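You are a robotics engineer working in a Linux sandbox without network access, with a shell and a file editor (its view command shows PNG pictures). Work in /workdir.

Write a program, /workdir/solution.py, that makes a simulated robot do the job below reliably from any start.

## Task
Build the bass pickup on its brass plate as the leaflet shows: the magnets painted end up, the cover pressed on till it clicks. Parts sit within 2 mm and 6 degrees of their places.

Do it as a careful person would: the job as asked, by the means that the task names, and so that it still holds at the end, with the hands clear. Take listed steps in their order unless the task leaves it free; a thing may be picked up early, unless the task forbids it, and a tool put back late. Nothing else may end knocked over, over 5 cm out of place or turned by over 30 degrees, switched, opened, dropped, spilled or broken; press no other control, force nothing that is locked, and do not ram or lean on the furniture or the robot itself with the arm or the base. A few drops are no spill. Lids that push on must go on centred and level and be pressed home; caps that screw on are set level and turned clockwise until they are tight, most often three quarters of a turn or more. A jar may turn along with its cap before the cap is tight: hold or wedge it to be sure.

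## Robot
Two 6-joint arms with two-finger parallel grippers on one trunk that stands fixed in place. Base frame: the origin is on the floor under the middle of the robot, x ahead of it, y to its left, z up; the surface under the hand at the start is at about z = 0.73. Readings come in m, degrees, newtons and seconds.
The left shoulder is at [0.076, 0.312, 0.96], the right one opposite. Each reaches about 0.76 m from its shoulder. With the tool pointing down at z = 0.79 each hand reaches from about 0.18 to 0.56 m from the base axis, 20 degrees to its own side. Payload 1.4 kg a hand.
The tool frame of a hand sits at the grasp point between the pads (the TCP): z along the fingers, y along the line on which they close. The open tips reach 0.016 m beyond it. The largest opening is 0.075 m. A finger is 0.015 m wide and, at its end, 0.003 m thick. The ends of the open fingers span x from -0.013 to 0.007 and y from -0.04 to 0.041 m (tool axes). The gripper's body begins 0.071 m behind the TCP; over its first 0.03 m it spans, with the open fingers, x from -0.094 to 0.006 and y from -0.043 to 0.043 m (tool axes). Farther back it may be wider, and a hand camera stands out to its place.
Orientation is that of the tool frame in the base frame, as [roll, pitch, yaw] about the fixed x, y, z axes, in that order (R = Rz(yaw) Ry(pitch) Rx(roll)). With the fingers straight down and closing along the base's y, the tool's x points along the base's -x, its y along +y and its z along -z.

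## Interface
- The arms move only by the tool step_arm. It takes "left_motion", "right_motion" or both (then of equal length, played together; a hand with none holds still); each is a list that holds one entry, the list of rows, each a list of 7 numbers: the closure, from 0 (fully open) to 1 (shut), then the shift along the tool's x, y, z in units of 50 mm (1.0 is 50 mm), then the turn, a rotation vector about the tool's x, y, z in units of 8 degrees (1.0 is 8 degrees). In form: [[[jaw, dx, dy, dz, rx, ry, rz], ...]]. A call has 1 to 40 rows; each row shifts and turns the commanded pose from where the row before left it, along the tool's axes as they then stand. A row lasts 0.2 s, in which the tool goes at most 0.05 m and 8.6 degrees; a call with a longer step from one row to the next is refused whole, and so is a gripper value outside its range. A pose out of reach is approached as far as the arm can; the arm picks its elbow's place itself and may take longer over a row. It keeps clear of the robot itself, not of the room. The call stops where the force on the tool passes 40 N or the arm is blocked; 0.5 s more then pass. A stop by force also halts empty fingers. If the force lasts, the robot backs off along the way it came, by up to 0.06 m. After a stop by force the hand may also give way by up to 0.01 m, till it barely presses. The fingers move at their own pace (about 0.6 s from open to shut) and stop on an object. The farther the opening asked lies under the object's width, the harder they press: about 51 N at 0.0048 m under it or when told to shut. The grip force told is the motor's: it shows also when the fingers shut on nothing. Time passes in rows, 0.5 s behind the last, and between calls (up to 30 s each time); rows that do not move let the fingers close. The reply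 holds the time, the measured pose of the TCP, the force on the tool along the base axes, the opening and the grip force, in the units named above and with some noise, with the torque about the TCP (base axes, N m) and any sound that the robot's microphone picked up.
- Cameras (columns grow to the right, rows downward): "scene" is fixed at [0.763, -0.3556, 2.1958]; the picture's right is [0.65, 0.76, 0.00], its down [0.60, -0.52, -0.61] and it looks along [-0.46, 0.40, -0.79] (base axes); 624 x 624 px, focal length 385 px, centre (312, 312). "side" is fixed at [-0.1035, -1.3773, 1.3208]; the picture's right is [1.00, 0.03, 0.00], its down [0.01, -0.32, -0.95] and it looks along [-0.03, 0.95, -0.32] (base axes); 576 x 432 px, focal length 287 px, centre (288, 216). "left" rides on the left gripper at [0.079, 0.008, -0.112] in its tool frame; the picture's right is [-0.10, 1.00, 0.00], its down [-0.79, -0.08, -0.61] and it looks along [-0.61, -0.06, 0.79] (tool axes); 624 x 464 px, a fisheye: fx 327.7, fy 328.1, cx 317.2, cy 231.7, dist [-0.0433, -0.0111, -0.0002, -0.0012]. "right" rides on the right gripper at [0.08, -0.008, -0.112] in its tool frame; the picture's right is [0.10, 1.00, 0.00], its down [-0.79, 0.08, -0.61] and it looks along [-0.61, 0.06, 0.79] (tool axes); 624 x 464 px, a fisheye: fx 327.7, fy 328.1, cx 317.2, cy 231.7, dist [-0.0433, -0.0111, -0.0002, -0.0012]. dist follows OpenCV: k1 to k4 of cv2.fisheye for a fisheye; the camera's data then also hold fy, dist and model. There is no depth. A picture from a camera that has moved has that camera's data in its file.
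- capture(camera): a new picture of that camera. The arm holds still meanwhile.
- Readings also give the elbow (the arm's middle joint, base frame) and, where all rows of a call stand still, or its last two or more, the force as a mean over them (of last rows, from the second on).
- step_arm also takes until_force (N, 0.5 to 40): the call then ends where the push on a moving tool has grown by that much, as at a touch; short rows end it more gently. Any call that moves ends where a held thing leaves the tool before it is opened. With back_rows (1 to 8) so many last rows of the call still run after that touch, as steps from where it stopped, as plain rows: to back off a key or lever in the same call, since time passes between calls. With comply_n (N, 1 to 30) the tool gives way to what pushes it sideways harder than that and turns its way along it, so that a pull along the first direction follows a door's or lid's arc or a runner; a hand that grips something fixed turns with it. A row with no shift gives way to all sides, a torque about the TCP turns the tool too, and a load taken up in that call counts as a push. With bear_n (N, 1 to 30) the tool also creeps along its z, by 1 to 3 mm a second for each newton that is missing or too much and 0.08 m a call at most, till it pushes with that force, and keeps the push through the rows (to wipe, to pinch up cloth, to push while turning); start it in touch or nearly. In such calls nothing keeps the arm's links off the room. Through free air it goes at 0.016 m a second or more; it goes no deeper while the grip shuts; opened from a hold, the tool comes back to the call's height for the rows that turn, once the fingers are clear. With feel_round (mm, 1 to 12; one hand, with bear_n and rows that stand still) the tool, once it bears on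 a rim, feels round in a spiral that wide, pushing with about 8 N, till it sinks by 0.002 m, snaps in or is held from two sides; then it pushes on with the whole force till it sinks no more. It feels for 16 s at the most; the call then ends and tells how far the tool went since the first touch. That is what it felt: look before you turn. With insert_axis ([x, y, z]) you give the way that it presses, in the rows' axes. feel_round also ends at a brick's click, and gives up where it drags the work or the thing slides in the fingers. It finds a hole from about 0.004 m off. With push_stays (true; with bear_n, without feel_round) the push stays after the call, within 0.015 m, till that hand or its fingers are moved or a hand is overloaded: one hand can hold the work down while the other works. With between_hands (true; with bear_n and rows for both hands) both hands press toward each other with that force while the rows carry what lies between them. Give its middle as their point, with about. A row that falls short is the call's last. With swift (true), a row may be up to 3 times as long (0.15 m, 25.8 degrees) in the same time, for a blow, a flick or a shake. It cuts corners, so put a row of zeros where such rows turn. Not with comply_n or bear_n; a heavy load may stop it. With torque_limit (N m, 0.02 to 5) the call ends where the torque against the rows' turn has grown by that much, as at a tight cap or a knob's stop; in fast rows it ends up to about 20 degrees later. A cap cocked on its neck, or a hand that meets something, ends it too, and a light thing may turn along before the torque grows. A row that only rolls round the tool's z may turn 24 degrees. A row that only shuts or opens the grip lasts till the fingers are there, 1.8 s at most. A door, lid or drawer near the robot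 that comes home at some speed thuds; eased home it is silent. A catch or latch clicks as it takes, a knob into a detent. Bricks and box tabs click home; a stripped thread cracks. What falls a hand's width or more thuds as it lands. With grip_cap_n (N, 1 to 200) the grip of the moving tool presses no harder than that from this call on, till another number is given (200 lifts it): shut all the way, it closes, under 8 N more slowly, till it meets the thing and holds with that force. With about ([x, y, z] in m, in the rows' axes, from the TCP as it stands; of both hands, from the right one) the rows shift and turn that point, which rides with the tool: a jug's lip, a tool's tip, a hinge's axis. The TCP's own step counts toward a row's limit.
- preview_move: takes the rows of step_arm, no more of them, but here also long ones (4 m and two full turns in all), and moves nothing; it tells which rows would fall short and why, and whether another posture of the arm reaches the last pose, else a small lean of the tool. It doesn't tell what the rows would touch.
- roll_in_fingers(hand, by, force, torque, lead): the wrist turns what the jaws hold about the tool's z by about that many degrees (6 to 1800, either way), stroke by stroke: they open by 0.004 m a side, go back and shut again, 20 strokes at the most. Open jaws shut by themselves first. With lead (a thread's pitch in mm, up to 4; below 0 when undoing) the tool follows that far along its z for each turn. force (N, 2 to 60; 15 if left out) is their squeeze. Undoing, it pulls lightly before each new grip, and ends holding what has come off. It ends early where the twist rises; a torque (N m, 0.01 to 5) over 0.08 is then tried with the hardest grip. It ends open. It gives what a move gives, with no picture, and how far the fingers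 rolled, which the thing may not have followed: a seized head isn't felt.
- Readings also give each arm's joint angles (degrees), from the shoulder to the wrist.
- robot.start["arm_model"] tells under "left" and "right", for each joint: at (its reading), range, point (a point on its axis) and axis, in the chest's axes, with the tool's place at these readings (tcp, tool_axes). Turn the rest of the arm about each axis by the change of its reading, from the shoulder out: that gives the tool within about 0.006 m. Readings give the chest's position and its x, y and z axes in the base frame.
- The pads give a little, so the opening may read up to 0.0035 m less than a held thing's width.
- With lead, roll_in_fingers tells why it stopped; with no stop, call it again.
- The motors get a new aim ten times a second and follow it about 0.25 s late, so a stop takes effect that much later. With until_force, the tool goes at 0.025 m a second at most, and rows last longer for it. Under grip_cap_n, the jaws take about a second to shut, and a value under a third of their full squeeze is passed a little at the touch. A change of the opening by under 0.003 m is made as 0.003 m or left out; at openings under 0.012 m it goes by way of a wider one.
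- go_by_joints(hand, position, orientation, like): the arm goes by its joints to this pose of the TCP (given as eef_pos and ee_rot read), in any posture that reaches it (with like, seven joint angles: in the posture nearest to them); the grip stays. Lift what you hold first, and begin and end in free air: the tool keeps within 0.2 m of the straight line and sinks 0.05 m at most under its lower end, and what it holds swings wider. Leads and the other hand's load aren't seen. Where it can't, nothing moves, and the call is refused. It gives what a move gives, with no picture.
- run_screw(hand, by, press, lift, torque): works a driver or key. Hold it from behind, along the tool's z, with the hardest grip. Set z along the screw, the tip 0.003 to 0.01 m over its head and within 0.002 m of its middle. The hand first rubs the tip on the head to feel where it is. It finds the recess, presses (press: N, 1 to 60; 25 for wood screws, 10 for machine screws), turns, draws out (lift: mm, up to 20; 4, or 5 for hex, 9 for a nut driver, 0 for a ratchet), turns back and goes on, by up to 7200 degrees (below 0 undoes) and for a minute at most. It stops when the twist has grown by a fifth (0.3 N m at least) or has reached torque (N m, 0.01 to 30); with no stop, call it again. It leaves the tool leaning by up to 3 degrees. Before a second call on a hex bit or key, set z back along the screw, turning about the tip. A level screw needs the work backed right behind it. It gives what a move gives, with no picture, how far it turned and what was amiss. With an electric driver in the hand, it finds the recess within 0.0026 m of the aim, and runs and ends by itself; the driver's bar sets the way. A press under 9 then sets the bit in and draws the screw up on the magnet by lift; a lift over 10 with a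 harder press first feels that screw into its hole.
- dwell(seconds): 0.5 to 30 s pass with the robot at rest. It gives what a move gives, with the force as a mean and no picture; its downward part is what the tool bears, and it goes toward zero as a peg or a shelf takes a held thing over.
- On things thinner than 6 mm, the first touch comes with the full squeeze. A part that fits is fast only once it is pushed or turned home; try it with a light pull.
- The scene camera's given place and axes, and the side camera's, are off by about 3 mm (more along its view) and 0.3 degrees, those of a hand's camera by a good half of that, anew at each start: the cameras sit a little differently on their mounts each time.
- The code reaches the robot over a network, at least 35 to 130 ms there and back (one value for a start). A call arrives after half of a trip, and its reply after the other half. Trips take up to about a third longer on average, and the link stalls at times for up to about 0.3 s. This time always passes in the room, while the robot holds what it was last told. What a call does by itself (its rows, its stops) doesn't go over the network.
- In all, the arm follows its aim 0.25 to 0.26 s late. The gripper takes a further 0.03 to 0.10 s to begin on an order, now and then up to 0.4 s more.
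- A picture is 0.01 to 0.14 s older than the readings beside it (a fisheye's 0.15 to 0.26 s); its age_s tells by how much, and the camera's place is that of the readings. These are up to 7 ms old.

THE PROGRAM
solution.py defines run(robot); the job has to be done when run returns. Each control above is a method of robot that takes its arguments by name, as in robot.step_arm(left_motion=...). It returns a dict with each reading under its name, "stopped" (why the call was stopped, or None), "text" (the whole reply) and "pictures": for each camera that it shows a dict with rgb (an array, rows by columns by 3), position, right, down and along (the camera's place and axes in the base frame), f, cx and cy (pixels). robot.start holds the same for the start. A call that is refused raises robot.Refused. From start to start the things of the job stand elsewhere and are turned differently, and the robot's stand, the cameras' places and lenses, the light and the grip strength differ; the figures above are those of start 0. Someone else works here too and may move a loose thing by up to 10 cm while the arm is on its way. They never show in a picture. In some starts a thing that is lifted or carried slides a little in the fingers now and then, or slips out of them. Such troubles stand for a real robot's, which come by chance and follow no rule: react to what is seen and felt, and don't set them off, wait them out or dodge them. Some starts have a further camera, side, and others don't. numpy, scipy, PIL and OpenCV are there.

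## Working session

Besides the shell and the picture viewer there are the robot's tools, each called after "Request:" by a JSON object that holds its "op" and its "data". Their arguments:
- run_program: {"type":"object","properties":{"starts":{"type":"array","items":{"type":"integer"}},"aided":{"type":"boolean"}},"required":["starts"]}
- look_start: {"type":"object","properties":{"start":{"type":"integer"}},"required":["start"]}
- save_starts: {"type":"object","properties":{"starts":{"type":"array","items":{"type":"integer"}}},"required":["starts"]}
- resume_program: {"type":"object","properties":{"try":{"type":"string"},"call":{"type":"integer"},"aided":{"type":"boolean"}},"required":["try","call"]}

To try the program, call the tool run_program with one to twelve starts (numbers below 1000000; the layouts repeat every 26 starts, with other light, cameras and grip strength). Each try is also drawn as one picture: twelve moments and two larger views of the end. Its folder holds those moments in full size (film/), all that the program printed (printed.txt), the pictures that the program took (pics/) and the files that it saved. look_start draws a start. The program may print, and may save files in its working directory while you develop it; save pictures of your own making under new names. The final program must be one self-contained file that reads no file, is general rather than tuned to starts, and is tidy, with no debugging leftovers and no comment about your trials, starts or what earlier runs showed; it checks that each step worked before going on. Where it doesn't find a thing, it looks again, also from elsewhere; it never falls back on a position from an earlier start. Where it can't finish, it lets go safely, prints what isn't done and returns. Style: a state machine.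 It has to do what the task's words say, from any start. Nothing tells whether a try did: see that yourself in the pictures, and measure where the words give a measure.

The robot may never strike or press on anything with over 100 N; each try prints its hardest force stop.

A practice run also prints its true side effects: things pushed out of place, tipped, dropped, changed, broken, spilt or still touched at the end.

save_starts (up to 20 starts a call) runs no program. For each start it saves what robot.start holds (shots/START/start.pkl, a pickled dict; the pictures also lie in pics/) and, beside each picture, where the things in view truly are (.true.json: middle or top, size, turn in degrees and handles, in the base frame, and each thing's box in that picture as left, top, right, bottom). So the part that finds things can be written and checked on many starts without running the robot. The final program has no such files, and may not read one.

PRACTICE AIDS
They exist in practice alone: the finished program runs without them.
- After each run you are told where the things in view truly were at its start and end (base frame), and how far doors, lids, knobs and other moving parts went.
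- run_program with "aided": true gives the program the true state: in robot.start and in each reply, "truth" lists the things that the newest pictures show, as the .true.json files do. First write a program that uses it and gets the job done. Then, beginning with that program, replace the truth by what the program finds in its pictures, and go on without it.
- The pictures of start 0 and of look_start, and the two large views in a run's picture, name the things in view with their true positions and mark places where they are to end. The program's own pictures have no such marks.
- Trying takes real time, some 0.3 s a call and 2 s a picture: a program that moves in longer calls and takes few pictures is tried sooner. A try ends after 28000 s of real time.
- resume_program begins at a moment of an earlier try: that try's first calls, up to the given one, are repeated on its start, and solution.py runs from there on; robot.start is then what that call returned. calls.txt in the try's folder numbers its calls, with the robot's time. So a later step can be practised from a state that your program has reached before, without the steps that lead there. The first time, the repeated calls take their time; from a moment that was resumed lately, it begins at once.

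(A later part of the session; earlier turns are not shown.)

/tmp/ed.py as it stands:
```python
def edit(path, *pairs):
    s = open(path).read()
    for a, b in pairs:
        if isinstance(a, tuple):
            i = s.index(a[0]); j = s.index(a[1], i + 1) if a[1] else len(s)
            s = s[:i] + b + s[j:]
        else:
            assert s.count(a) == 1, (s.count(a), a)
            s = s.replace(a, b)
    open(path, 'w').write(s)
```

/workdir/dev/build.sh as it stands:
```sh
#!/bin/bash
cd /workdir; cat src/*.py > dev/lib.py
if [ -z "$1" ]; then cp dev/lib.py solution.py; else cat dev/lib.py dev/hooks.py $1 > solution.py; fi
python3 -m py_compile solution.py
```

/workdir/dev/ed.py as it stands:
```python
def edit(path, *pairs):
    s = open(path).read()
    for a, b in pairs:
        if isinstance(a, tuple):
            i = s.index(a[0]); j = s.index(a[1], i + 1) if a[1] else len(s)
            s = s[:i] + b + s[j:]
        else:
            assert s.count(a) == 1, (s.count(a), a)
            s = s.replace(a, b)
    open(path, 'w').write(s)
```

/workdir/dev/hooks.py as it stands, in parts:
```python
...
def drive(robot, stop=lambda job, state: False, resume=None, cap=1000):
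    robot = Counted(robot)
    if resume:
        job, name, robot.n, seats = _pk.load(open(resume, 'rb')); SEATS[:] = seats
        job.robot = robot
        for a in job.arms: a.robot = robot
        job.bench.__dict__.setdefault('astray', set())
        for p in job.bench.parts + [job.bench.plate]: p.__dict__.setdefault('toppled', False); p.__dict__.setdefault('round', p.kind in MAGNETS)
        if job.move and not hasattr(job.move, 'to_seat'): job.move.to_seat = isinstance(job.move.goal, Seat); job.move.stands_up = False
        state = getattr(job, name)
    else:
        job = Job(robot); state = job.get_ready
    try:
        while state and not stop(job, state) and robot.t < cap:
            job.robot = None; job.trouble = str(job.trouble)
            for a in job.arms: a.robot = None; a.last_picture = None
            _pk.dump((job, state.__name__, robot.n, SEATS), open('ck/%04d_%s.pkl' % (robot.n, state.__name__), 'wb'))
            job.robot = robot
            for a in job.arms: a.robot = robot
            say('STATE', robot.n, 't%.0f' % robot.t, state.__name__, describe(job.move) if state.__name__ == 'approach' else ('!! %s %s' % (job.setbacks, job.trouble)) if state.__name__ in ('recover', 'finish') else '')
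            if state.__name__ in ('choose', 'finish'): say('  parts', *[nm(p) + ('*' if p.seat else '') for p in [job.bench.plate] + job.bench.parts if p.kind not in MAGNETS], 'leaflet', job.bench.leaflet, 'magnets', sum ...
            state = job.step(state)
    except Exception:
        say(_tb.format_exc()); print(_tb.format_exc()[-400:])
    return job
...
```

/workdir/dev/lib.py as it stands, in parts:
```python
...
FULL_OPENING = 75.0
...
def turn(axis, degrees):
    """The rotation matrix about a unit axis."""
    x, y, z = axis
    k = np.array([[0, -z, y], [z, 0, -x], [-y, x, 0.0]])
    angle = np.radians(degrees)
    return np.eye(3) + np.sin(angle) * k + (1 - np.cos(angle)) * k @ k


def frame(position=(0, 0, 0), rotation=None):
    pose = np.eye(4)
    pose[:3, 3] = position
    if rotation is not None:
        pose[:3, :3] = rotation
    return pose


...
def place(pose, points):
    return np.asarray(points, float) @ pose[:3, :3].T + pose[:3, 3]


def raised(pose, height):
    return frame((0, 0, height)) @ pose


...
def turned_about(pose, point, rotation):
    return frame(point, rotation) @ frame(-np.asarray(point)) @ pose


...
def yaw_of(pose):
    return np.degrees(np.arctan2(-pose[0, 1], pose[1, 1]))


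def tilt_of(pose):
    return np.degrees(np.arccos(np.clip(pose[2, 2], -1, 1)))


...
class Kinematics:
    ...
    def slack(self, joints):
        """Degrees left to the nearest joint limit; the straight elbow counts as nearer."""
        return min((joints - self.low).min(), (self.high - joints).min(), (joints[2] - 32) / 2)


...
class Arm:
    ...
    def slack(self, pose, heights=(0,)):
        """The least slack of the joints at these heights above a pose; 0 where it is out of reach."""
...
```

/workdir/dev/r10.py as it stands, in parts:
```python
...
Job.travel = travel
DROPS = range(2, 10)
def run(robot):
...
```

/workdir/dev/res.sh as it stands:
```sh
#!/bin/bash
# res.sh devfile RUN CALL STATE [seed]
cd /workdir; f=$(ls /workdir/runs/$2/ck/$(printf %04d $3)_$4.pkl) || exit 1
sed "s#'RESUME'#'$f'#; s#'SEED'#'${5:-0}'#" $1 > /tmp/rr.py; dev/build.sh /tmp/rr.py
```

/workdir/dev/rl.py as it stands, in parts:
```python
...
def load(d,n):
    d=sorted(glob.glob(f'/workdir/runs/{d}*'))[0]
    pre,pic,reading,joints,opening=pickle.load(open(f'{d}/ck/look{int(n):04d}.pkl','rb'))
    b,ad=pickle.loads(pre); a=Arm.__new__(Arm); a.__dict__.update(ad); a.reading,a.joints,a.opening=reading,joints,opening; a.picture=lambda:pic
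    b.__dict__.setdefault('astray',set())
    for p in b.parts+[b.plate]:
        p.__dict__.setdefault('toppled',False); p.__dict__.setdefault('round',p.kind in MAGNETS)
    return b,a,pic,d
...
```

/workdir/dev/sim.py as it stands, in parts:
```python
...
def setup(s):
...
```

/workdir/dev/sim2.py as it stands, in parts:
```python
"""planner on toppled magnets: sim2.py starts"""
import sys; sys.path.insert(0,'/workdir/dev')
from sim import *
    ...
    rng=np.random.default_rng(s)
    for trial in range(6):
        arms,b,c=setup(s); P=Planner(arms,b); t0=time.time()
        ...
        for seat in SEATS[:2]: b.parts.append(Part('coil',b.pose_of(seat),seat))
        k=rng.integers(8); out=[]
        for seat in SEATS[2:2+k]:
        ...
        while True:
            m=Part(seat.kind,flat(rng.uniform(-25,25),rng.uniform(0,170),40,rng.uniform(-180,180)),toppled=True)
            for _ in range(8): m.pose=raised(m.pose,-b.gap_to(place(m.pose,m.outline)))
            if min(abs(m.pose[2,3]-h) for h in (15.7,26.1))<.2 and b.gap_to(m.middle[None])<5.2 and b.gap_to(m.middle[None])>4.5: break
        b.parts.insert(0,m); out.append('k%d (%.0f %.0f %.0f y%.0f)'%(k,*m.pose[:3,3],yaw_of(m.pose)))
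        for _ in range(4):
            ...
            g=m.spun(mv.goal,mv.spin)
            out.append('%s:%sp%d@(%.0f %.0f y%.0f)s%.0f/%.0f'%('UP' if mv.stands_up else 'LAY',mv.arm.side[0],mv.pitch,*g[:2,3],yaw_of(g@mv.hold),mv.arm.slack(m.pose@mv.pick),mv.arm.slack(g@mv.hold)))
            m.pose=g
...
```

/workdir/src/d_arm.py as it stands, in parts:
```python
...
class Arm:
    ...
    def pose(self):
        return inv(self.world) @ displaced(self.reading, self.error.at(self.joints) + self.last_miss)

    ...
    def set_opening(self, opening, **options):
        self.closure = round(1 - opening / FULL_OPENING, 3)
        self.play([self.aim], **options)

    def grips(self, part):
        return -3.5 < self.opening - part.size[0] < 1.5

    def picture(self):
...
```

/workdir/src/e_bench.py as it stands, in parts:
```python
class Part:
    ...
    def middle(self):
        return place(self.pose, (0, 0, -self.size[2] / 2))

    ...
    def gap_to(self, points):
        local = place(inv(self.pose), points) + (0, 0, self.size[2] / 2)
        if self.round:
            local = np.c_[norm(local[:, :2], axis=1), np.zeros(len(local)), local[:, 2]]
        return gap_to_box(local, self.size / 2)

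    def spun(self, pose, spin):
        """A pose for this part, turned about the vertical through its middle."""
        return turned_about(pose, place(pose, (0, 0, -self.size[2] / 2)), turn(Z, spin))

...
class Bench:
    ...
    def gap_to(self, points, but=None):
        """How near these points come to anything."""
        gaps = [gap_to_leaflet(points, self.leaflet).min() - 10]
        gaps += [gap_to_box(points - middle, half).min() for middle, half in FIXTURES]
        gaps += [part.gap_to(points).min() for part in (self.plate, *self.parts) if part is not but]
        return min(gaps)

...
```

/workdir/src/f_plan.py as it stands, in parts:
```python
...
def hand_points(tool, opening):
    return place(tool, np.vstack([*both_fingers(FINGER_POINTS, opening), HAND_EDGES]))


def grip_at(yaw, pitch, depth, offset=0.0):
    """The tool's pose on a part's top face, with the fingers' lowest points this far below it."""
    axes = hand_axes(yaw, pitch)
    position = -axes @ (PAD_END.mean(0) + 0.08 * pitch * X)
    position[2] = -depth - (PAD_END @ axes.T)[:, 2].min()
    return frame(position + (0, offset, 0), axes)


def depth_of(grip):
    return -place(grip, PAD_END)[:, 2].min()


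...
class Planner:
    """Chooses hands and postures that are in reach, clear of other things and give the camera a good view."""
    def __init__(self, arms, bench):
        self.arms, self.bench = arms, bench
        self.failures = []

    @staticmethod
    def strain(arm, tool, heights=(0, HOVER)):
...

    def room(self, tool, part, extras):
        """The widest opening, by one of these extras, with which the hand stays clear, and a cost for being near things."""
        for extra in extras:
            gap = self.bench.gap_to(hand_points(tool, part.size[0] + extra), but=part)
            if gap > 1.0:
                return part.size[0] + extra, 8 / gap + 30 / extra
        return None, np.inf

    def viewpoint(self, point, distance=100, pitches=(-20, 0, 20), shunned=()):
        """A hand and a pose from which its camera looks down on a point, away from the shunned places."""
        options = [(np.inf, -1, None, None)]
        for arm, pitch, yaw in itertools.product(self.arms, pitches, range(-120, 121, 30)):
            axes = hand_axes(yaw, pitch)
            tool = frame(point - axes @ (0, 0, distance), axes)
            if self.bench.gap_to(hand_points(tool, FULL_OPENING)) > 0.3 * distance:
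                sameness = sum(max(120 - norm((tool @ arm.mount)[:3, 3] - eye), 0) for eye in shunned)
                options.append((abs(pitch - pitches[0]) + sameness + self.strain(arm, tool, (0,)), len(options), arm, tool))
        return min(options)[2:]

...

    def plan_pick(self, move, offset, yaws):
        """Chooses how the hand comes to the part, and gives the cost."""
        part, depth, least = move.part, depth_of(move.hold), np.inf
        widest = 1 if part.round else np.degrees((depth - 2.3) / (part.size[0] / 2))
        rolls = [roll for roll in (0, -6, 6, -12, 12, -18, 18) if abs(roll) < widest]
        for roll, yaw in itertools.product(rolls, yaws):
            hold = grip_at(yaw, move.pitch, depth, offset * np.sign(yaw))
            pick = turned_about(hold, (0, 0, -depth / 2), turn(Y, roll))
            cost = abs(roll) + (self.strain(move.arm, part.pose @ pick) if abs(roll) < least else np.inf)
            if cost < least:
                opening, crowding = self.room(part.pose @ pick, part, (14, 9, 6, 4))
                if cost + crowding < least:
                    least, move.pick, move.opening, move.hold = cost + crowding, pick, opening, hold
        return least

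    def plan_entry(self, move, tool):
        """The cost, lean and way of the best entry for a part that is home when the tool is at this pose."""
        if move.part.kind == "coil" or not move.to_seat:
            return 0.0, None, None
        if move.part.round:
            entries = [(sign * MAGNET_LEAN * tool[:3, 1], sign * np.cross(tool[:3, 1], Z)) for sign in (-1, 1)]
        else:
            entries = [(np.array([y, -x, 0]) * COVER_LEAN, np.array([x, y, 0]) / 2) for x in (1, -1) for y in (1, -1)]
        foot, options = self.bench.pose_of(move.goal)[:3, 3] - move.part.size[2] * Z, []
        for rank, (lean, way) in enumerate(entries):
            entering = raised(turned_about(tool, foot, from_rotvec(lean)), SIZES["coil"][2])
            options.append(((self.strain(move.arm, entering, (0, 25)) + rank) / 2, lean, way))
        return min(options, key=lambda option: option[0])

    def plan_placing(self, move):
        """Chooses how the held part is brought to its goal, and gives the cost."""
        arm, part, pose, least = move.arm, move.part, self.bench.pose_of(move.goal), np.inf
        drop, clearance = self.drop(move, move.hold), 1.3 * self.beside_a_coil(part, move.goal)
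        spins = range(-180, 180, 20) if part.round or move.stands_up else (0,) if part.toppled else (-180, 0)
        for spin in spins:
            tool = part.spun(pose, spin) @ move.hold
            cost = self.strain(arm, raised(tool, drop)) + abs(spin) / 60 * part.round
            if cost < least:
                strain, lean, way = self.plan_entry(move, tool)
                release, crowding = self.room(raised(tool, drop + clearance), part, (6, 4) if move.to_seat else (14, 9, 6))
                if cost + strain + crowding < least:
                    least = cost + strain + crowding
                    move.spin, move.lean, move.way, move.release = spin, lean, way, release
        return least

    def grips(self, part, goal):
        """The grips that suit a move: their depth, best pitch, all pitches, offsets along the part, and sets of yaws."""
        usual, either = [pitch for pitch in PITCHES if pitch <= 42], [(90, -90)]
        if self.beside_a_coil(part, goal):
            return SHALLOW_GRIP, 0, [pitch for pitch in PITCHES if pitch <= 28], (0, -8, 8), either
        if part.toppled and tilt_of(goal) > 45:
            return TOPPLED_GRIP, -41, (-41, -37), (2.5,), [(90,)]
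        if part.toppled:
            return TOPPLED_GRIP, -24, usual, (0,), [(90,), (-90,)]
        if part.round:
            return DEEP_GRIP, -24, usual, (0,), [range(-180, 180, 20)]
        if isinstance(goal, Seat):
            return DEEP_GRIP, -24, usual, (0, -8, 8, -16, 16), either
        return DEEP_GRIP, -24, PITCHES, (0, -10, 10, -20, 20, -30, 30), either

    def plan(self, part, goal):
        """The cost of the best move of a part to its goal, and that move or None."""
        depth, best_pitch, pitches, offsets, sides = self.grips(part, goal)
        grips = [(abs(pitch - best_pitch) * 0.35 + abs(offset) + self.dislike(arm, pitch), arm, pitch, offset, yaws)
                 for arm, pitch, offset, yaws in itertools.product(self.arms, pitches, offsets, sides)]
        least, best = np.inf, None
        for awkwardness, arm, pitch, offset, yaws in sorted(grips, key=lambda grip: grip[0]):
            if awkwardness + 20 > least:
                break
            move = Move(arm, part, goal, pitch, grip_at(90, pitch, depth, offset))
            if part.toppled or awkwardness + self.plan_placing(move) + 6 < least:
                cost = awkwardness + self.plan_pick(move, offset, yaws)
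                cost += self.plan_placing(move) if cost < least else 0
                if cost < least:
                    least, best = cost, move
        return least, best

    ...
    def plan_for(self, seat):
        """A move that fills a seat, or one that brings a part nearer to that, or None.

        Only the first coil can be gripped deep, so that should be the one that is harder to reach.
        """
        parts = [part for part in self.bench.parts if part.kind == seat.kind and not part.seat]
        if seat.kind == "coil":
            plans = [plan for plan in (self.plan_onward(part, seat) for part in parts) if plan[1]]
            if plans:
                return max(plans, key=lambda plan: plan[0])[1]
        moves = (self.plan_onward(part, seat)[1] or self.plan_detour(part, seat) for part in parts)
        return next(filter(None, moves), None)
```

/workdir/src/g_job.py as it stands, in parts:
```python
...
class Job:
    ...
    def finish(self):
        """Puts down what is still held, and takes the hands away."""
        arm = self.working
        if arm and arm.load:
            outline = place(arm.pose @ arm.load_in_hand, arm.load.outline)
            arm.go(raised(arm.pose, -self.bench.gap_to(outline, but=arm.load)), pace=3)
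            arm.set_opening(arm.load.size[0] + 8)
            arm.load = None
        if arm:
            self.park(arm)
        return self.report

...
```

```bash
cd /workdir; grep -E "STATE.*(approach|recover|survey|finish)|STRAY|DROPPED|DEPTH|TRUTH|Error|TEXT" runs/022_start27/log.txt | cut -c1-200
```

```text
STATE 97 t0 approach left red(-24.0 115.0 19.5 y-0.0 t0.0) pitch -24 open 24 spin 0 way [ 0.17  0.98 -0.  ] 
  DEPTH 8.6 of 8.5
DROPPED red at row 3 of 8 hand [12.58 -4.69 68.14]
STATE 120 t178 recover !! 1 the red part slipped out
STATE 120 t178 survey 
  STRAY red~(-12.3 90.2 15.7 y20.0 t0.0)  middle [-12.28  90.17  10.95]
STATE 128 t192 approach left red(-24.0 147.0 19.5 y-0.0 t0.0) pitch -24 open 24 spin 0 way [ 0.18  0.98 -0.  ] 
  DEPTH 8.6 of 8.5
STATE 159 t268 approach left red(24.0 83.0 19.5 y-0.0 t0.0) pitch -24 open 24 spin 0 way [ 0.18  0.98 -0.  ] 
  DEPTH 8.4 of 8.5
DROPPED red at row 3 of 5 hand [12.33 16.67 67.34]
STATE 180 t321 recover !! 1 the red part slipped out
STATE 180 t321 survey 
  STRAY red(19.2 49.1 22.1 y-0.0 t0.0)  middle [19.18 49.1  12.35]
STATE 192 t337 approach left red(19.2 49.1 22.1 y-0.0 t0.0) pitch -24 open 24 spin 0 way [ 0.17  0.98 -0.  ] 
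  DEPTH 8.4 of 8.5
STATE 223 t381 approach left red(24.0 179.0 19.5 y-0.0 t0.0) pitch -24 open 24 spin 0 way [ 0.17  0.98 -0.  ] 
  DEPTH 7.9 of 8.5
DROPPED red at row 1 of 6 hand [13.93 83.24 64.84]
STATE 244 t435 recover !! 1 the red part slipped out
STATE 244 t435 survey 
  STRAY red(23.6 169.5 25.7 y-0.0 t0.0)  middle [ 23.57 169.55  15.95]
STATE 252 t449 approach left red(23.6 169.5 25.7 y-0.0 t0.0) pitch -16 open 24 spin 0 way [ 0.17  0.99 -0.  ] 
  DEPTH 8.9 of 8.5
STATE 283 t498 recover !! 1 no way to take the red part
STATE 283 t498 survey 
  STRAY red~(-10.9 90.0 15.7 y30.0 t0.0)  middle [-10.92  89.95  10.95]
STATE 291 t539 recover !! 2 no way to take the red part
STATE 291 t539 survey 
  STRAY red~(-10.9 89.8 15.7 y30.0 t0.0)  middle [-10.93  89.84  10.95]
STATE 299 t582 recover !! 3 no way to take the red part
STATE 299 t582 survey 
  STRAY red~(-11.0 89.9 15.7 y30.0 t0.0)  middle [-11.05  89.94  10.95]
STATE 307 t625 recover !! 4 no way to take the red part
STATE 307 t625 survey 
  STRAY red~(-11.0 89.8 15.7 y30.0 t0.0)  middle [-11.01  89.77  10.95]
STATE 315 t668 recover !! 5 no way to take the red part
STATE 315 t668 survey 
  STRAY red~(-11.0 89.7 15.7 y30.0 t0.0)  middle [-11.01  89.73  10.95]
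STATE 323 t711 recover !! 6 no way to take the red part
STATE 323 t711 survey 
  STRAY red~(-11.0 89.7 15.7 y30.0 t0.0)  middle [-11.04  89.65  10.95]
STATE 331 t754 recover !! 7 no way to take the red part
STATE 331 t754 survey 
  STRAY red~(-11.1 89.7 15.7 y30.0 t0.0)  middle [-11.05  89.74  10.95]
STATE 339 t797 recover !! 8 no way to take the red part
STATE 339 t797 survey 
  STRAY red~(-11.0 89.6 15.7 y30.0 t0.0)  middle [-11.01  89.56  10.95]
STATE 347 t840 finish !! 9 no way to take the red part
```

```bash
cd /workdir; python3 - <<'E'
import sys; sys.path.insert(0,'/workdir/dev')
from ed import edit
edit('src/f_plan.py',
(('    def room(self','    def viewpoint('),'''    def room(self, tool, part, width, extras):
        """The widest opening, by one of these extras, with which the hand stays clear, and a cost for being near things."""
        for extra in extras:
            gap = self.bench.gap_to(hand_points(tool, width + extra), but=part)
            if gap > 1.0 and width + extra <= FULL_OPENING:
                return width + extra, 8 / gap + 30 / extra
        return None, np.inf

'''),
(('    def plan_pick(','    def plan_entry('),'''    def plan_pick(self, move, offset, yaws):
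        """Chooses how the hand comes to the part, and gives the cost. A part that lies askew turns as the fingers shut."""
        part, depth, least = move.part, depth_of(move.hold), np.inf
        skews = (0,) if part.round or move.to_seat or move.stands_up else (0, -15, 15, -30, 30)
        for skew, roll, yaw in itertools.product(skews, (0,) if part.round else (0, -6, 6, -12, 12, -18, 18), yaws):
            hold = grip_at(yaw, move.pitch, depth, offset * np.sign(yaw))
            width, cost = part.width_for(hold), abs(roll) + abs(skew)
            if cost > least or np.radians(abs(roll)) * width / 2 > depth - 2.3:
                continue
            pick = turned_about(hold, (0, offset * np.sign(yaw), -depth / 2), turn(Z, yaw + skew) @ turn(X, roll) @ turn(Z, -yaw))
            width = min(width + abs(skew) / 2, part.width_for(pick))
            opening, crowding = self.room(part.pose @ pick, part, width, (14, 9, 6, 4))
            cost += crowding + (self.strain(move.arm, part.pose @ pick) if cost + crowding < least else 0)
            if cost < least:
                least, move.pick, move.opening, move.hold = cost, pick, opening, hold
        return least

'''),
('''                release, crowding = self.room(raised(tool, drop + clearance), part, (6, 4) if move.to_seat else (14, 9, 6))
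''','''                release, crowding = self.room(raised(tool, drop + clearance), part, part.width_for(move.hold),
                                              (6, 4) if move.to_seat else (14, 9, 6))
'''),
('''usual, (0,), [(90,), (-90,)]''','''usual, (0,), [(90,), (-90,), (0,), (180,)]'''))
edit('src/e_bench.py',
('''    def spun(self, pose, spin):''','''    def width_for(self, grip):
        """How wide the part is between the fingers of a hand at this pose in its frame."""
        return self.size[0] if self.round else self.size[:2] @ np.abs(grip[:2, 1]) / norm(grip[:2, 1])

    def spun(self, pose, spin):'''))
edit('src/d_arm.py',
('''    def grips(self, part):
        return -3.5 < self.opening - part.size[0] < 1.5
''','''    def grips(self, part):
        return any(-3.5 < self.opening - width < 1.5 for width in part.size[:1 + part.toppled])
'''))
edit('src/g_job.py',('arm.set_opening(arm.load.size[0] + 8)','arm.set_opening(arm.opening + 10)'))
edit('dev/sim2.py',('k=rng.integers(8)','k=rng.integers(4)'),("        b.parts.insert(0,m); out.append","        b.parts=[p for p in b.parts if p.kind!=m.kind or p.seat]; b.parts.insert(0,m); out.append"),
("rng.uniform(-25,25),rng.uniform(0,170)","rng.uniform(-30,30),rng.uniform(45,170)"),
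("if min(abs(m.pose[2,3]-h) for h in (15.7,26.1))<.2 and b.gap_to(m.middle[None])<5.2 and b.gap_to(m.middle[None])>4.5: break",
 "if min(abs(m.pose[2,3]-h) for h in (11.4,12.1,15.7,26.1))<.2 and 4.5<b.gap_to(m.middle[None])<5.2 and min([p.gap_to(place(m.pose,[(0,y,-4.75) for y in (-5,0,5)])).min() for p in b.parts if p.kind=='blue'])<10: break"),
("mv.pitch,*g[:2,3]","mv.pitch,yaw_of(mv.pick),*g[:2,3]"),("p%d@","p%dy%.0f@"))
E
dev/build.sh dev/r1.py; (timeout 420 python3 dev/sim2.py 0 3 1 > /tmp/a1.txt 2>&1 &); timeout 420 python3 dev/sim2.py 6 4 11; sleep 5; cat /tmp/a1.txt
```

```text
6 (550, 50) k1 (-9 91 16 y-45) LAY:lp42y90@(-45 -130 y-90)s24/13 UP:rp-37y90@(-71 126 y50)s16/23 seat 65s
6 (550, 50) k2 (29 124 16 y63) LAY:lp36y-120@(-45 -130 y-45)s23/20 UP:rp-41y90@(-71 126 y50)s20/20 seat 63s
6 (550, 50) k3 (29 159 16 y96) LAY:lp42y180@(-45 -130 y-0)s12/17 UP:rp-37y90@(-71 126 y50)s16/23 seat 62s
6 (550, 50) k1 (-18 68 16 y81) LAY:lp42y180@(-45 -130 y-0)s15/17 UP:rp-37y90@(-71 126 y50)s16/23 seat 55s
6 (550, 50) k3 (-27 94 16 y74) LAY:lp36y180@(-45 -130 y-0)s13/12 UP:rp-37y90@(-71 126 y50)s16/23 seat 53s
6 (550, 50) k1 (-14 99 16 y122) LAY:lp36y-90@(-45 -130 y-45)s28/20 UP:rp-41y90@(-71 126 y50)s20/20 seat 46s
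4 (500, 50) k2 (28 161 16 y-116) LAY:lp10y180@(-62 0 y-45)s18/24 UP:lp-41y90@(-72 128 y30)s23/45 seat 47s
0 (550, -50) k3 (10 126 16 y42) LAY:lp28y-90@(-68 130 y-90)s19/26 UP:lp-41y90@(-66 2 y-30)s16/35 seat 90s
0 (550, -50) k2 (11 126 16 y68) LAY:lp28y-90@(-68 130 y45)s20/23 UP:lp-41y90@(-66 2 y-30)s23/35 seat 97s
0 (550, -50) k2 (-27 96 16 y-109) LAY:rp36y180@(-45 -130 y-0)s16/41 UP:rp-37y90@(-71 126 y50)s25/35 seat 97s
0 (550, -50) k1 (13 162 16 y-139) LAY:lp36y90@(-62 0 y-90)s27/17 UP:rp-41y90@(-71 126 y50)s11/33 seat 99s
```

```bash
cd /workdir; python3 - <<'E'
import sys; sys.path.insert(0,'/workdir/dev')
from ed import edit
edit('src/f_plan.py',
('''grip_at(90, pitch, depth, offset))
            if part.toppled or''','''grip_at(yaws[0], pitch, depth, offset))
            if move.stands_up or'''),
('''[range(-180, 180, 20)]''','''[range(-100, 260, 20)]'''))
E
dev/build.sh dev/r1.py; sed -i 's/for trial in range(6)/for trial in range(int(__import__("os").environ.get("N",6)))/' dev/sim2.py; N=1 python3 -m cProfile -s tottime dev/sim2.py 6 | head -24
```

```text
6 (550, 50) k1 (-9 91 16 y-45) LAY:lp42y90@(-45 -130 y-90)s24/13 UP:rp-37y90@(-71 126 y50)s16/23 seat 36s
         30544127 function calls (30529409 primitive calls) in 35.936 seconds

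   Ordered by: internal time

   ncalls  tottime  percall  cumtime  percall filename:lineno(function)
  1383485    8.607    0.000    8.607    0.000 {method 'reduce' of 'numpy.ufunc' objects}
   342633    2.843    0.000   11.610    0.000 lib.py:775(gap_to_box)
   526256    2.164    0.000    5.618    0.000 _linalg.py:2623(norm)
   267776    2.057    0.000    2.828    0.000 lib.py:55(turn)
   165126    1.913    0.000    2.708    0.000 _index_tricks_impl.py:344(__getitem__)
    37059    1.734    0.000    6.011    0.000 lib.py:504(forward)
   240413    1.602    0.000   17.493    0.000 lib.py:757(gap_to)
   267631    1.501    0.000    1.547    0.000 lib.py:75(place)
   240726    0.978    0.000    2.253    0.000 _linalg.py:557(inv)
    37063    0.817    0.000    3.236    0.000 lib.py:88(to_rotvec)
   444902    0.612    0.000    0.847    0.000 _twodim_base_impl.py:176(eye)
    25555    0.606    0.000   22.435    0.001 lib.py:840(gap_to)
    37063    0.559    0.000    1.125    0.000 numeric.py:2373(isclose)
     2721    0.511    0.000   11.317    0.004 lib.py:515(solve)
  1190135    0.494    0.000    0.494    0.000 {built-in method numpy.array}
    37106    0.442    0.000    1.532    0.000 numeric.py:1556(cross)
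    37063    0.393    0.000    0.666    0.000 _linalg.py:1689(svd)
   222636    0.383    0.000    0.602    0.000 numeric.py:1420(normalize_axis_tuple)
```

```bash
cd /workdir; python3 - <<'E'
import sys; sys.path.insert(0,'/workdir/dev')
from ed import edit
edit('src/f_plan.py',
('''        self.failures = []
''','''        self.failures, self.picks = [], {}
'''),
(('    def plan_pick(','    def plan_entry('),'''    def plan_pick(self, move, offset, yaws):
        """Chooses how the hand comes to the part, and gives the cost. A part that lies askew turns as the fingers shut."""
        part, depth, best = move.part, depth_of(move.hold), (np.inf, move.hold, None, None)
        skews = (0,) if part.round or move.to_seat or move.stands_up else (0, -15, 15, -30, 30)
        key = (part, move.arm, move.pitch, depth, offset, yaws, skews)
        rolls = (0,) if part.round else (0, -6, 6, -12, 12, -18, 18)
        for skew, roll, yaw in () if key in self.picks else itertools.product(skews, rolls, yaws):
            hold = grip_at(yaw, move.pitch, depth, offset * np.sign(yaw))
            width, cost = part.width_for(hold), abs(roll) + abs(skew)
            if cost < best[0] and np.radians(abs(roll)) * width / 2 < depth - 2.3:
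                twist = turn(Z, yaw + skew) @ turn(X, roll) @ turn(Z, -yaw)
                pick = turned_about(hold, (0, offset * np.sign(yaw), -depth / 2), twist)
                width = min(width + abs(skew) / 2, part.width_for(pick))
                opening, crowding = self.room(part.pose @ pick, part, width, (14, 9, 6, 4))
                cost += crowding + (self.strain(move.arm, part.pose @ pick) if cost + crowding < best[0] else 0)
                best = (cost, hold, pick, opening) if cost < best[0] else best
        cost, move.hold, move.pick, move.opening = self.picks.setdefault(key, best)
        return cost

'''),
('''        parts = [part for part in self.bench.parts if part.kind == seat.kind and not part.seat]
        if seat.kind == "coil":''','''        parts, self.picks = [part for part in self.bench.parts if part.kind == seat.kind and not part.seat], {}
        if seat.kind == "coil":'''))
edit('dev/hooks.py',("        job.bench.__dict__.setdefault('astray', set())\n","        job.bench.__dict__.setdefault('astray', set()); job.planner.picks = {}\n"))
E
dev/build.sh dev/r1.py; (timeout 400 python3 dev/sim.py 7 17 0 1 2 3 4 5 6 8 9 10 11 > /tmp/a1.txt 2>&1 &); N=3 timeout 200 python3 dev/sim2.py 6 4 ; timeout 300 python3 dev/sim.py 12 13 14 15 16 18 19 20 21 22 23 24 25; sleep 20; cat /tmp/a1.txt
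```

```text
6 (550, 50) k1 (-9 91 16 y-45) LAY:lp42y90@(-45 -130 y-90)s24/13 UP:rp-37y90@(-71 126 y50)s16/23 seat 13s
6 (550, 50) k2 (29 124 16 y63) LAY:lp36y-120@(-45 -130 y-45)s23/20 UP:rp-41y90@(-71 126 y50)s20/20 seat 11s
6 (550, 50) k3 (29 159 16 y96) LAY:lp42y180@(-45 -130 y-0)s12/17 UP:rp-37y90@(-71 126 y50)s16/23 seat 12s
4 (500, 50) k2 (28 161 16 y-116) LAY:lp10y180@(-62 0 y-45)s18/24 UP:lp-41y90@(-72 128 y30)s23/45 seat 11s
4 (500, 50) k3 (11 105 16 y-102) LAY:lp10y180@(-62 0 y-45)s19/24 UP:lp-41y90@(-72 128 y30)s23/45 seat 11s
4 (500, 50) k3 (23 160 16 y-96) LAY:lp0y180@(-62 0 y-45)s20/13 UP:lp-41y90@(-72 128 y30)s23/45 seat 11s
12 (500, 50) |coil:rp42s36/15 |coil:lp28s9/22 |cover:lp28s15/20 press:l p-0 y75 insp:l p20 y-30 7s
13 (500, -100) |coil:rp-24s12/16 |coil:rp0s37/14 |cover:rp10s34/17 press:r p-0 y90 insp:r p20 y30 2s
14 (550, 50) |coil:lp-24s6/9 |coil:STAGE:rp48s13/23 lp28s22/10 |cover:rp42s40/5 press:l p28 y-30 insp:l p20 y-30 44s
15 (550, 0) |coil:lp42s46/5 |coil:rp-24s16/5 |cover:rp42s46/9 press:l p28 y-30 insp:l p30 y-30 8s
16 (550, 0) |coil:lp-24r18s5/5 |coil:rp28s24/4 |cover:rp-24s29/5 press:l p28 y-30 insp:l p30 y-30 7s
18 (500, 0) |coil:rp42r18s10/20 |coil:rp20s14/12 |cover:rp28s28/15 press:l p20 y-30 insp:l p20 y-30 9s
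19 (500, -50) |coil:rp-24r12s7/10 |coil:rp10s24/13 |cover:rp-24s39/9 press:r p-0 y-75 insp:r p20 y30 5s
20 (550, -50) |coil:rp42s42/10 |coil:rp28s19/10 |cover:rp-24s25/11 press:r p28 y30 insp:r p20 y30 6s
21 (500, -100) |coil:rp-24s8/16 |coil:rp0s20/14 |cover:rp-24s29/16 press:r p-0 y90 insp:r p20 y30 2s
22 (550, 0) |coil:rp42s10/5 |coil:rp-24s13/5 |cover:rp-24s25/5 press:l p28 y-30 insp:l p30 y-30 7s
23 (500, 50) |coil:rp42r18s38/15 |coil:rp28s25/11 |cover:lp36s19/23 press:l p-0 y75 insp:l p20 y-30 11s
24 (500, 50) |coil:rp42s38/15 |coil:lp28s9/22 |cover:rp36s48/14 press:l p-0 y75 insp:l p20 y-30 9s
25 (500, 0) |coil:lp42s12/20 |coil:rp28s24/17 |cover:rp28s34/15 press:r p20 y30 insp:r p20 y30 6s
7 (550, 100) |coil:lp-24r12s8/11 |coil:NONE |cover:lp36s17/14 press:l p-8 y90 insp:l p20 y-30 56s
17 (550, 0) |coil:lp42r18s5/7 |coil:rp-24s8/5 |cover:rp42s36/9 press:l p28 y-30 insp:l p30 y-30 9s
0 (550, -50) |coil:rp42s26/10 |coil:rp-16s27/9 |cover:rp36s38/11 press:r p28 y30 insp:r p20 y30 6s
1 (500, 0) |coil:rp42s18/20 |coil:rp20s36/12 |cover:rp28s21/15 press:r p20 y30 insp:r p20 y30 7s
2 (500, -50) |coil:rp-24r6s13/9 |coil:rp10s27/13 |cover:rp-24s39/9 press:r p-0 y-75 insp:r p20 y30 3s
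3 (500, -100) |coil:lp42r12s6/10 |coil:rp0s23/14 |cover:rp-16s22/14 press:r p-0 y90 insp:r p20 y30 6s
4 (500, 50) |coil:rp36s45/11 |coil:lp10s45/13 |cover:lp28s15/20 press:l p-0 y75 insp:l p20 y-30 6s
5 (500, 100) |coil:lp20s14/18 |coil:lp28r6s13/25 |cover:lp-24s17/16 press:l p-0 y-90 insp:l p20 y-30 6s
6 (550, 50) |coil:lp-24r12s3/9 |coil:STAGE:lp42s15/30 lp-16s24/9 |cover:lp42s24/13 press:l p28 y-30 insp:l p20 y-30 47s
8 (500, -50) |coil:rp-24s8/10 |coil:rp10s21/13 |cover:rp-24s34/9 press:r p-0 y-75 insp:r p20 y30 3s
9 (500, -100) |coil:rp-24s11/16 |coil:rp0s20/14 |cover:rp-24s33/16 press:r p-0 y90 insp:r p20 y30 2s
10 (500, -100) |coil:rp-8s15/12 |coil:rp20s20/23 |cover:rp-24s33/16 press:r p-0 y90 insp:r p20 y30 4s
11 (550, 0) |coil:rp42s19/5 |coil:lp-24s38/5 |cover:rp-24s24/5 press:r p28 y30 insp:r p30 y30 6s
```

```bash
cd /workdir; cat > /tmp/l7.py <<'E'
import sys; sys.path.insert(0,'/workdir/dev')
from sim import *
arms,b,c=setup(7); P=Planner(arms,b)
for p in b.parts[:3]: print(p.kind,p.pose[:3,3],yaw_of(p.pose),tilt_of(p.pose),p.pose[:3,2], 'x',p.pose[:3,0],'y',p.pose[:3,1])
p=max([p for p in b.parts if p.kind=='coil'],key=lambda p:p.pose[0,3])
arm=arms[0]
for yaw in (90,-90):
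  for pitch in (-40,-24,0,28,42,54):
    row=[]
    for skew in (-45,-30,0,30,45):
      best=(0,0,0,0)
      for roll in (-36,-18,0,18,36):
        for off in (-30,0,30):
            hold=grip_at(yaw,pitch,8.5,off); tw=turn(Z,yaw+skew)@turn(X,roll)@turn(Z,-yaw)
            t=p.pose@turned_about(hold,(0,off,-4),tw); s=arm.slack(t,(0,45))
            if s>0: best=max(best,(round(s),roll,off,round(b.gap_to(hand_points(t,45),but=p),1)))
      row.append(best)
    print(yaw,pitch,*[str(tuple(map(float,r))).ljust(28) for r in row])
E
python3 /tmp/l7.py; ls shots/7/pics
```

```text
coil [ 110.  -200.     8.7] -15.751459532422642 35.0 [0.6 0.  0.8] x [ 0.8 -0.3 -0.5] y [ 0.3  0.9 -0.2]
coil [  10. -135.   14.] -5.0 0.0 [0. 0. 1.] x [ 1.  -0.1  0. ] y [0.1 1.  0. ]
cover [ -52. -135.   16.] 3.0000000000000004 0.0 [0. 0. 1.] x [1.  0.1 0. ] y [-0.1  1.   0. ]
90 -40 (0.0, 0.0, 0.0, 0.0)         (0.0, 0.0, 0.0, 0.0)         (0.0, 0.0, 0.0, 0.0)         (0.0, 0.0, 0.0, 0.0)         (0.0, 0.0, 0.0, 0.0)        
90 -24 (0.0, 0.0, 0.0, 0.0)         (0.0, 0.0, 0.0, 0.0)         (0.0, 0.0, 0.0, 0.0)         (0.0, 0.0, 0.0, 0.0)         (0.0, 0.0, 0.0, 0.0)        
90 0 (0.0, 0.0, 0.0, 0.0)         (0.0, 0.0, 0.0, 0.0)         (0.0, 0.0, 0.0, 0.0)         (0.0, 0.0, 0.0, 0.0)         (0.0, 0.0, 0.0, 0.0)        
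90 28 (0.0, 0.0, 0.0, 0.0)         (0.0, 0.0, 0.0, 0.0)         (0.0, 0.0, 0.0, 0.0)         (0.0, 0.0, 0.0, 0.0)         (0.0, 0.0, 0.0, 0.0)        
90 42 (0.0, 0.0, 0.0, 0.0)         (0.0, 0.0, 0.0, 0.0)         (0.0, 0.0, 0.0, 0.0)         (0.0, 0.0, 0.0, 0.0)         (0.0, 0.0, 0.0, 0.0)        
90 54 (0.0, 0.0, 0.0, 0.0)         (3.0, -36.0, -30.0, 5.8)     (0.0, 0.0, 0.0, 0.0)         (0.0, 0.0, 0.0, 0.0)         (0.0, 0.0, 0.0, 0.0)        
-90 -40 (0.0, 0.0, 0.0, 0.0)         (0.0, 0.0, 0.0, 0.0)         (0.0, 0.0, 0.0, 0.0)         (0.0, 0.0, 0.0, 0.0)         (0.0, 0.0, 0.0, 0.0)        
-90 -24 (0.0, 0.0, 0.0, 0.0)         (0.0, 0.0, 0.0, 0.0)         (0.0, 0.0, 0.0, 0.0)         (0.0, 0.0, 0.0, 0.0)         (0.0, 0.0, 0.0, 0.0)        
-90 0 (0.0, 0.0, 0.0, 0.0)         (0.0, 0.0, 0.0, 0.0)         (0.0, 0.0, 0.0, 0.0)         (0.0, 0.0, 0.0, 0.0)         (0.0, 0.0, 0.0, 0.0)        
-90 28 (0.0, 0.0, 0.0, 0.0)         (0.0, 0.0, 0.0, 0.0)         (0.0, 0.0, 0.0, 0.0)         (0.0, 0.0, 0.0, 0.0)         (0.0, 0.0, 0.0, 0.0)        
-90 42 (0.0, 0.0, 0.0, 0.0)         (0.0, 0.0, 0.0, 0.0)         (0.0, 0.0, 0.0, 0.0)         (0.0, 0.0, 0.0, 0.0)         (0.0, 0.0, 0.0, 0.0)        
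-90 54 (0.0, 0.0, 0.0, 0.0)         (0.0, 0.0, 0.0, 0.0)         (0.0, 0.0, 0.0, 0.0)         (0.0, 0.0, 0.0, 0.0)         (0.0, 0.0, 0.0, 0.0)        
000_left.json
000_left.png
000_left.true.json
000_right.json
000_right.png
000_right.true.json
000_scene.json
000_scene.png
000_scene.true.json
000_side.json
000_side.png
000_side.true.json
```

Request:
{"op": "look_start", "data": {"start": 7}}

```text
time: 0.0
left_eef_pos: [0.2701, 0.5783, 0.9527]
left_ee_rot: [179.3, -0.2, -179.9]
left_force: [0.3, 0.2, 0.0]
left_wrist_torque: [-0.01, 0.03, 0.03]
left_opening: 0.075
left_finger_force: 0.0
left_joint angles: [-47.3, 23.0, 0.0, 83.0, 73.5, 90.7, -47.3]
left_elbow: [0.1439, 0.3909, 1.203]
right_eef_pos: [0.3691, -0.4591, 0.9496]
right_ee_rot: [-179.2, 0.1, 179.8]
right_force: [-0.1, 1.1, 0.0]
right_wrist_torque: [0.01, -0.01, -0.04]
right_opening: 0.075
right_finger_force: 0.0
right_joint angles: [-24.0, 25.5, 0.0, 80.2, 73.9, 90.7, -23.8]
right_elbow: [0.182, -0.354, 1.198]
chest position: [-0.0, 0.0, 0.9599]
chest axes: [[1.0, 0.0, 0.0], [0.0, 1.0, 0.0], [0.0, 0.0, 1.0]]
pictures: runs/023_start7/pics/000_scene.png, runs/023_start7/pics/000_right.png, runs/023_start7/pics/000_left.png, runs/023_start7/pics/000_side.png
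```

```bash
cd /workdir; ls runs | grep start7; python3 - <<'E'
import cv2,json,glob,numpy as np
t=[x for x in json.load(open('/workdir/shots/7/pics/000_scene.true.json'))['things']]
for x in t: print({k:v for k,v in x.items()})
a=cv2.imread('/workdir/shots/7/pics/000_right.png')[::-1,::-1]; s=cv2.imread('/workdir/shots/7/pics/000_scene.png')
b=[x for x in t if 'board' in x['name']][0]; bx=[v for k,v in b.items() if 'box' in k][0]; cx,cy=(bx[0]+bx[2])//2,(bx[1]+bx[3])//2
s=cv2.resize(s[cy-75:cy+75,cx-75:cx+75],(928,928),interpolation=cv2.INTER_CUBIC)
cv2.imwrite('/tmp/p.png',np.hstack([cv2.resize(a,None,fx=2,fy=2,interpolation=cv2.INTER_CUBIC)[:,:900],s]))
E
```

```text
007_start7
014_start7
023_start7
{'name': 'wound coil', 'centre': [0.656, -0.1, 0.742], 'size': [0.086, 0.021, 0.014], 'yaw': -109.0, 'tilt': 35, 'foot_top_z': [0.73, 0.754], 'box': [475, 439, 500, 461]}
{'name': 'wound coil', 'centre': [0.56, -0.035, 0.746], 'size': [0.086, 0.021, 0.014], 'yaw': -95.0, 'tilt': 0, 'foot_top_z': [0.739, 0.753], 'box': [448, 415, 465, 436]}
{'name': 'blue pole magnet', 'centre': [0.574, 0.247, 0.748], 'size': [0.01, 0.01, 0.018], 'yaw': -90.0, 'tilt': 0, 'foot_top_z': [0.739, 0.757]}
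{'name': 'red pole magnet', 'centre': [0.574, 0.279, 0.749], 'size': [0.01, 0.01, 0.02], 'yaw': -90.0, 'tilt': 0, 'foot_top_z': [0.739, 0.759]}
{'name': 'red pole magnet', 'centre': [0.526, 0.215, 0.749], 'size': [0.01, 0.01, 0.02], 'yaw': -90.0, 'tilt': 0, 'foot_top_z': [0.739, 0.759]}
{'name': 'blue pole magnet', 'centre': [0.526, 0.279, 0.748], 'size': [0.01, 0.01, 0.018], 'yaw': -90.0, 'tilt': 0, 'foot_top_z': [0.739, 0.757]}
{'name': 'blue pole magnet', 'centre': [0.574, 0.215, 0.748], 'size': [0.01, 0.01, 0.018], 'yaw': -90.0, 'tilt': 0, 'foot_top_z': [0.739, 0.757]}
{'name': 'red pole magnet', 'centre': [0.574, 0.183, 0.749], 'size': [0.01, 0.01, 0.02], 'yaw': -90.0, 'tilt': 0, 'foot_top_z': [0.739, 0.759]}
{'name': 'red pole magnet', 'centre': [0.526, 0.247, 0.749], 'size': [0.01, 0.01, 0.02], 'yaw': -90.0, 'tilt': 0, 'foot_top_z': [0.739, 0.759]}
{'name': 'blue pole magnet', 'centre': [0.526, 0.183, 0.748], 'size': [0.01, 0.01, 0.018], 'yaw': -90.0, 'tilt': 0, 'foot_top_z': [0.739, 0.757]}
{'name': 'black pickup cover', 'centre': [0.498, -0.035, 0.747], 'size': [0.091, 0.049, 0.016], 'yaw': -87.0, 'tilt': 0, 'foot_top_z': [0.739, 0.755], 'box': [422, 406, 447, 432]}
{'name': 'yellow band t-shirt', 'centre': [0.655, 0.564, 0.765], 'corners': [[0.755, 0.536, 0.736], [0.718, 0.666, 0.737], [0.57, 0.602, 0.74], [0.587, 0.455, 0.734]], 'top_z': 0.858, 'own_corners': [[0.65, 0.483, 0.732], [0.632, 0.559, 0.731], [0.753, 0.58, 0.731], [0.582, 0.503, 0.733]], 'lies_open': 0.17, 'neck': [0.708, 0.656, 0.732], 'box': [495, 310, 559, 358]}
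{'name': 'orange cloth', 'centre': [0.719, -0.314, 0.749], 'corners': [[0.814, -0.291, 0.738], [0.801, -0.254, 0.731], [0.625, -0.348, 0.731], [0.696, -0.393, 0.731]], 'top_z': 0.79, 'own_corners': [[0.625, -0.348, 0.731], [0.696, -0.393, 0.731], [0.746, -0.279, 0.753], [0.67, -0.287, 0.731]], 'lies_open': 0.22, 'box': [451, 489, 544, 537]}
{'name': 'orange pick tin', 'centre': [0.5, -0.36, 0.552], 'size': [0.059, 0.041, 0.017], 'yaw': -95.0, 'tilt': 0, 'foot_top_z': [0.544, 0.561], 'box': [380, 558, 396, 567]}Traceback (most recent call last):
  File "<stdin>", line 5, in <module>
IndexError: list index out of range
```

View /tmp/p.png

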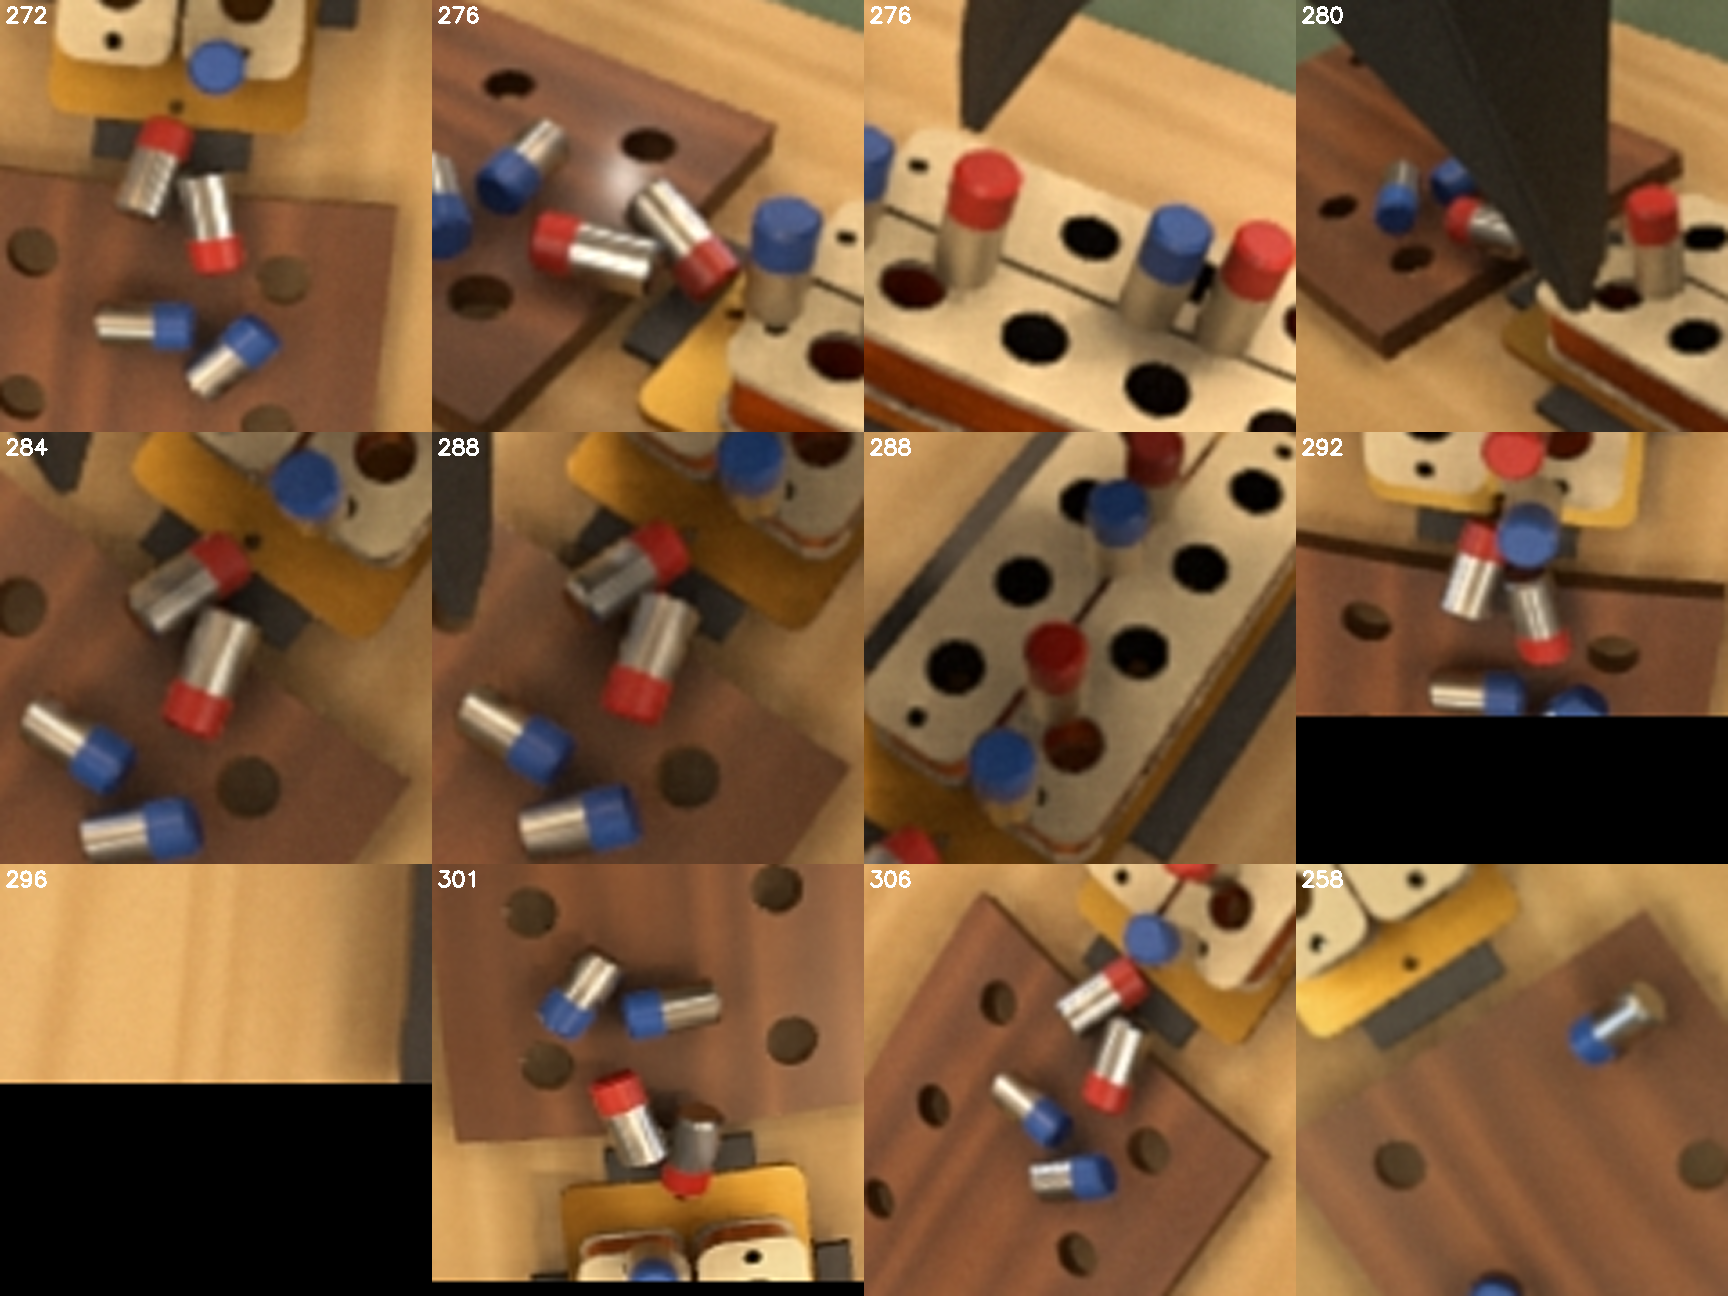

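```bash
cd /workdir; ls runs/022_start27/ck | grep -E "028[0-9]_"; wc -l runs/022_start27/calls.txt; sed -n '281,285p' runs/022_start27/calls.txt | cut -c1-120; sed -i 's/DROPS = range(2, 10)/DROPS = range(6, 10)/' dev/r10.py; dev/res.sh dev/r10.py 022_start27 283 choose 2
```

```text
0283_choose.pkl
0283_recover.pkl
0283_survey.pkl
348 runs/022_start27/calls.txt
281 497.1 s step_arm
282 498.1 s dwell
283 498.2 s capture
284 529.9 s step_arm
285 531.1 s step_arm
```

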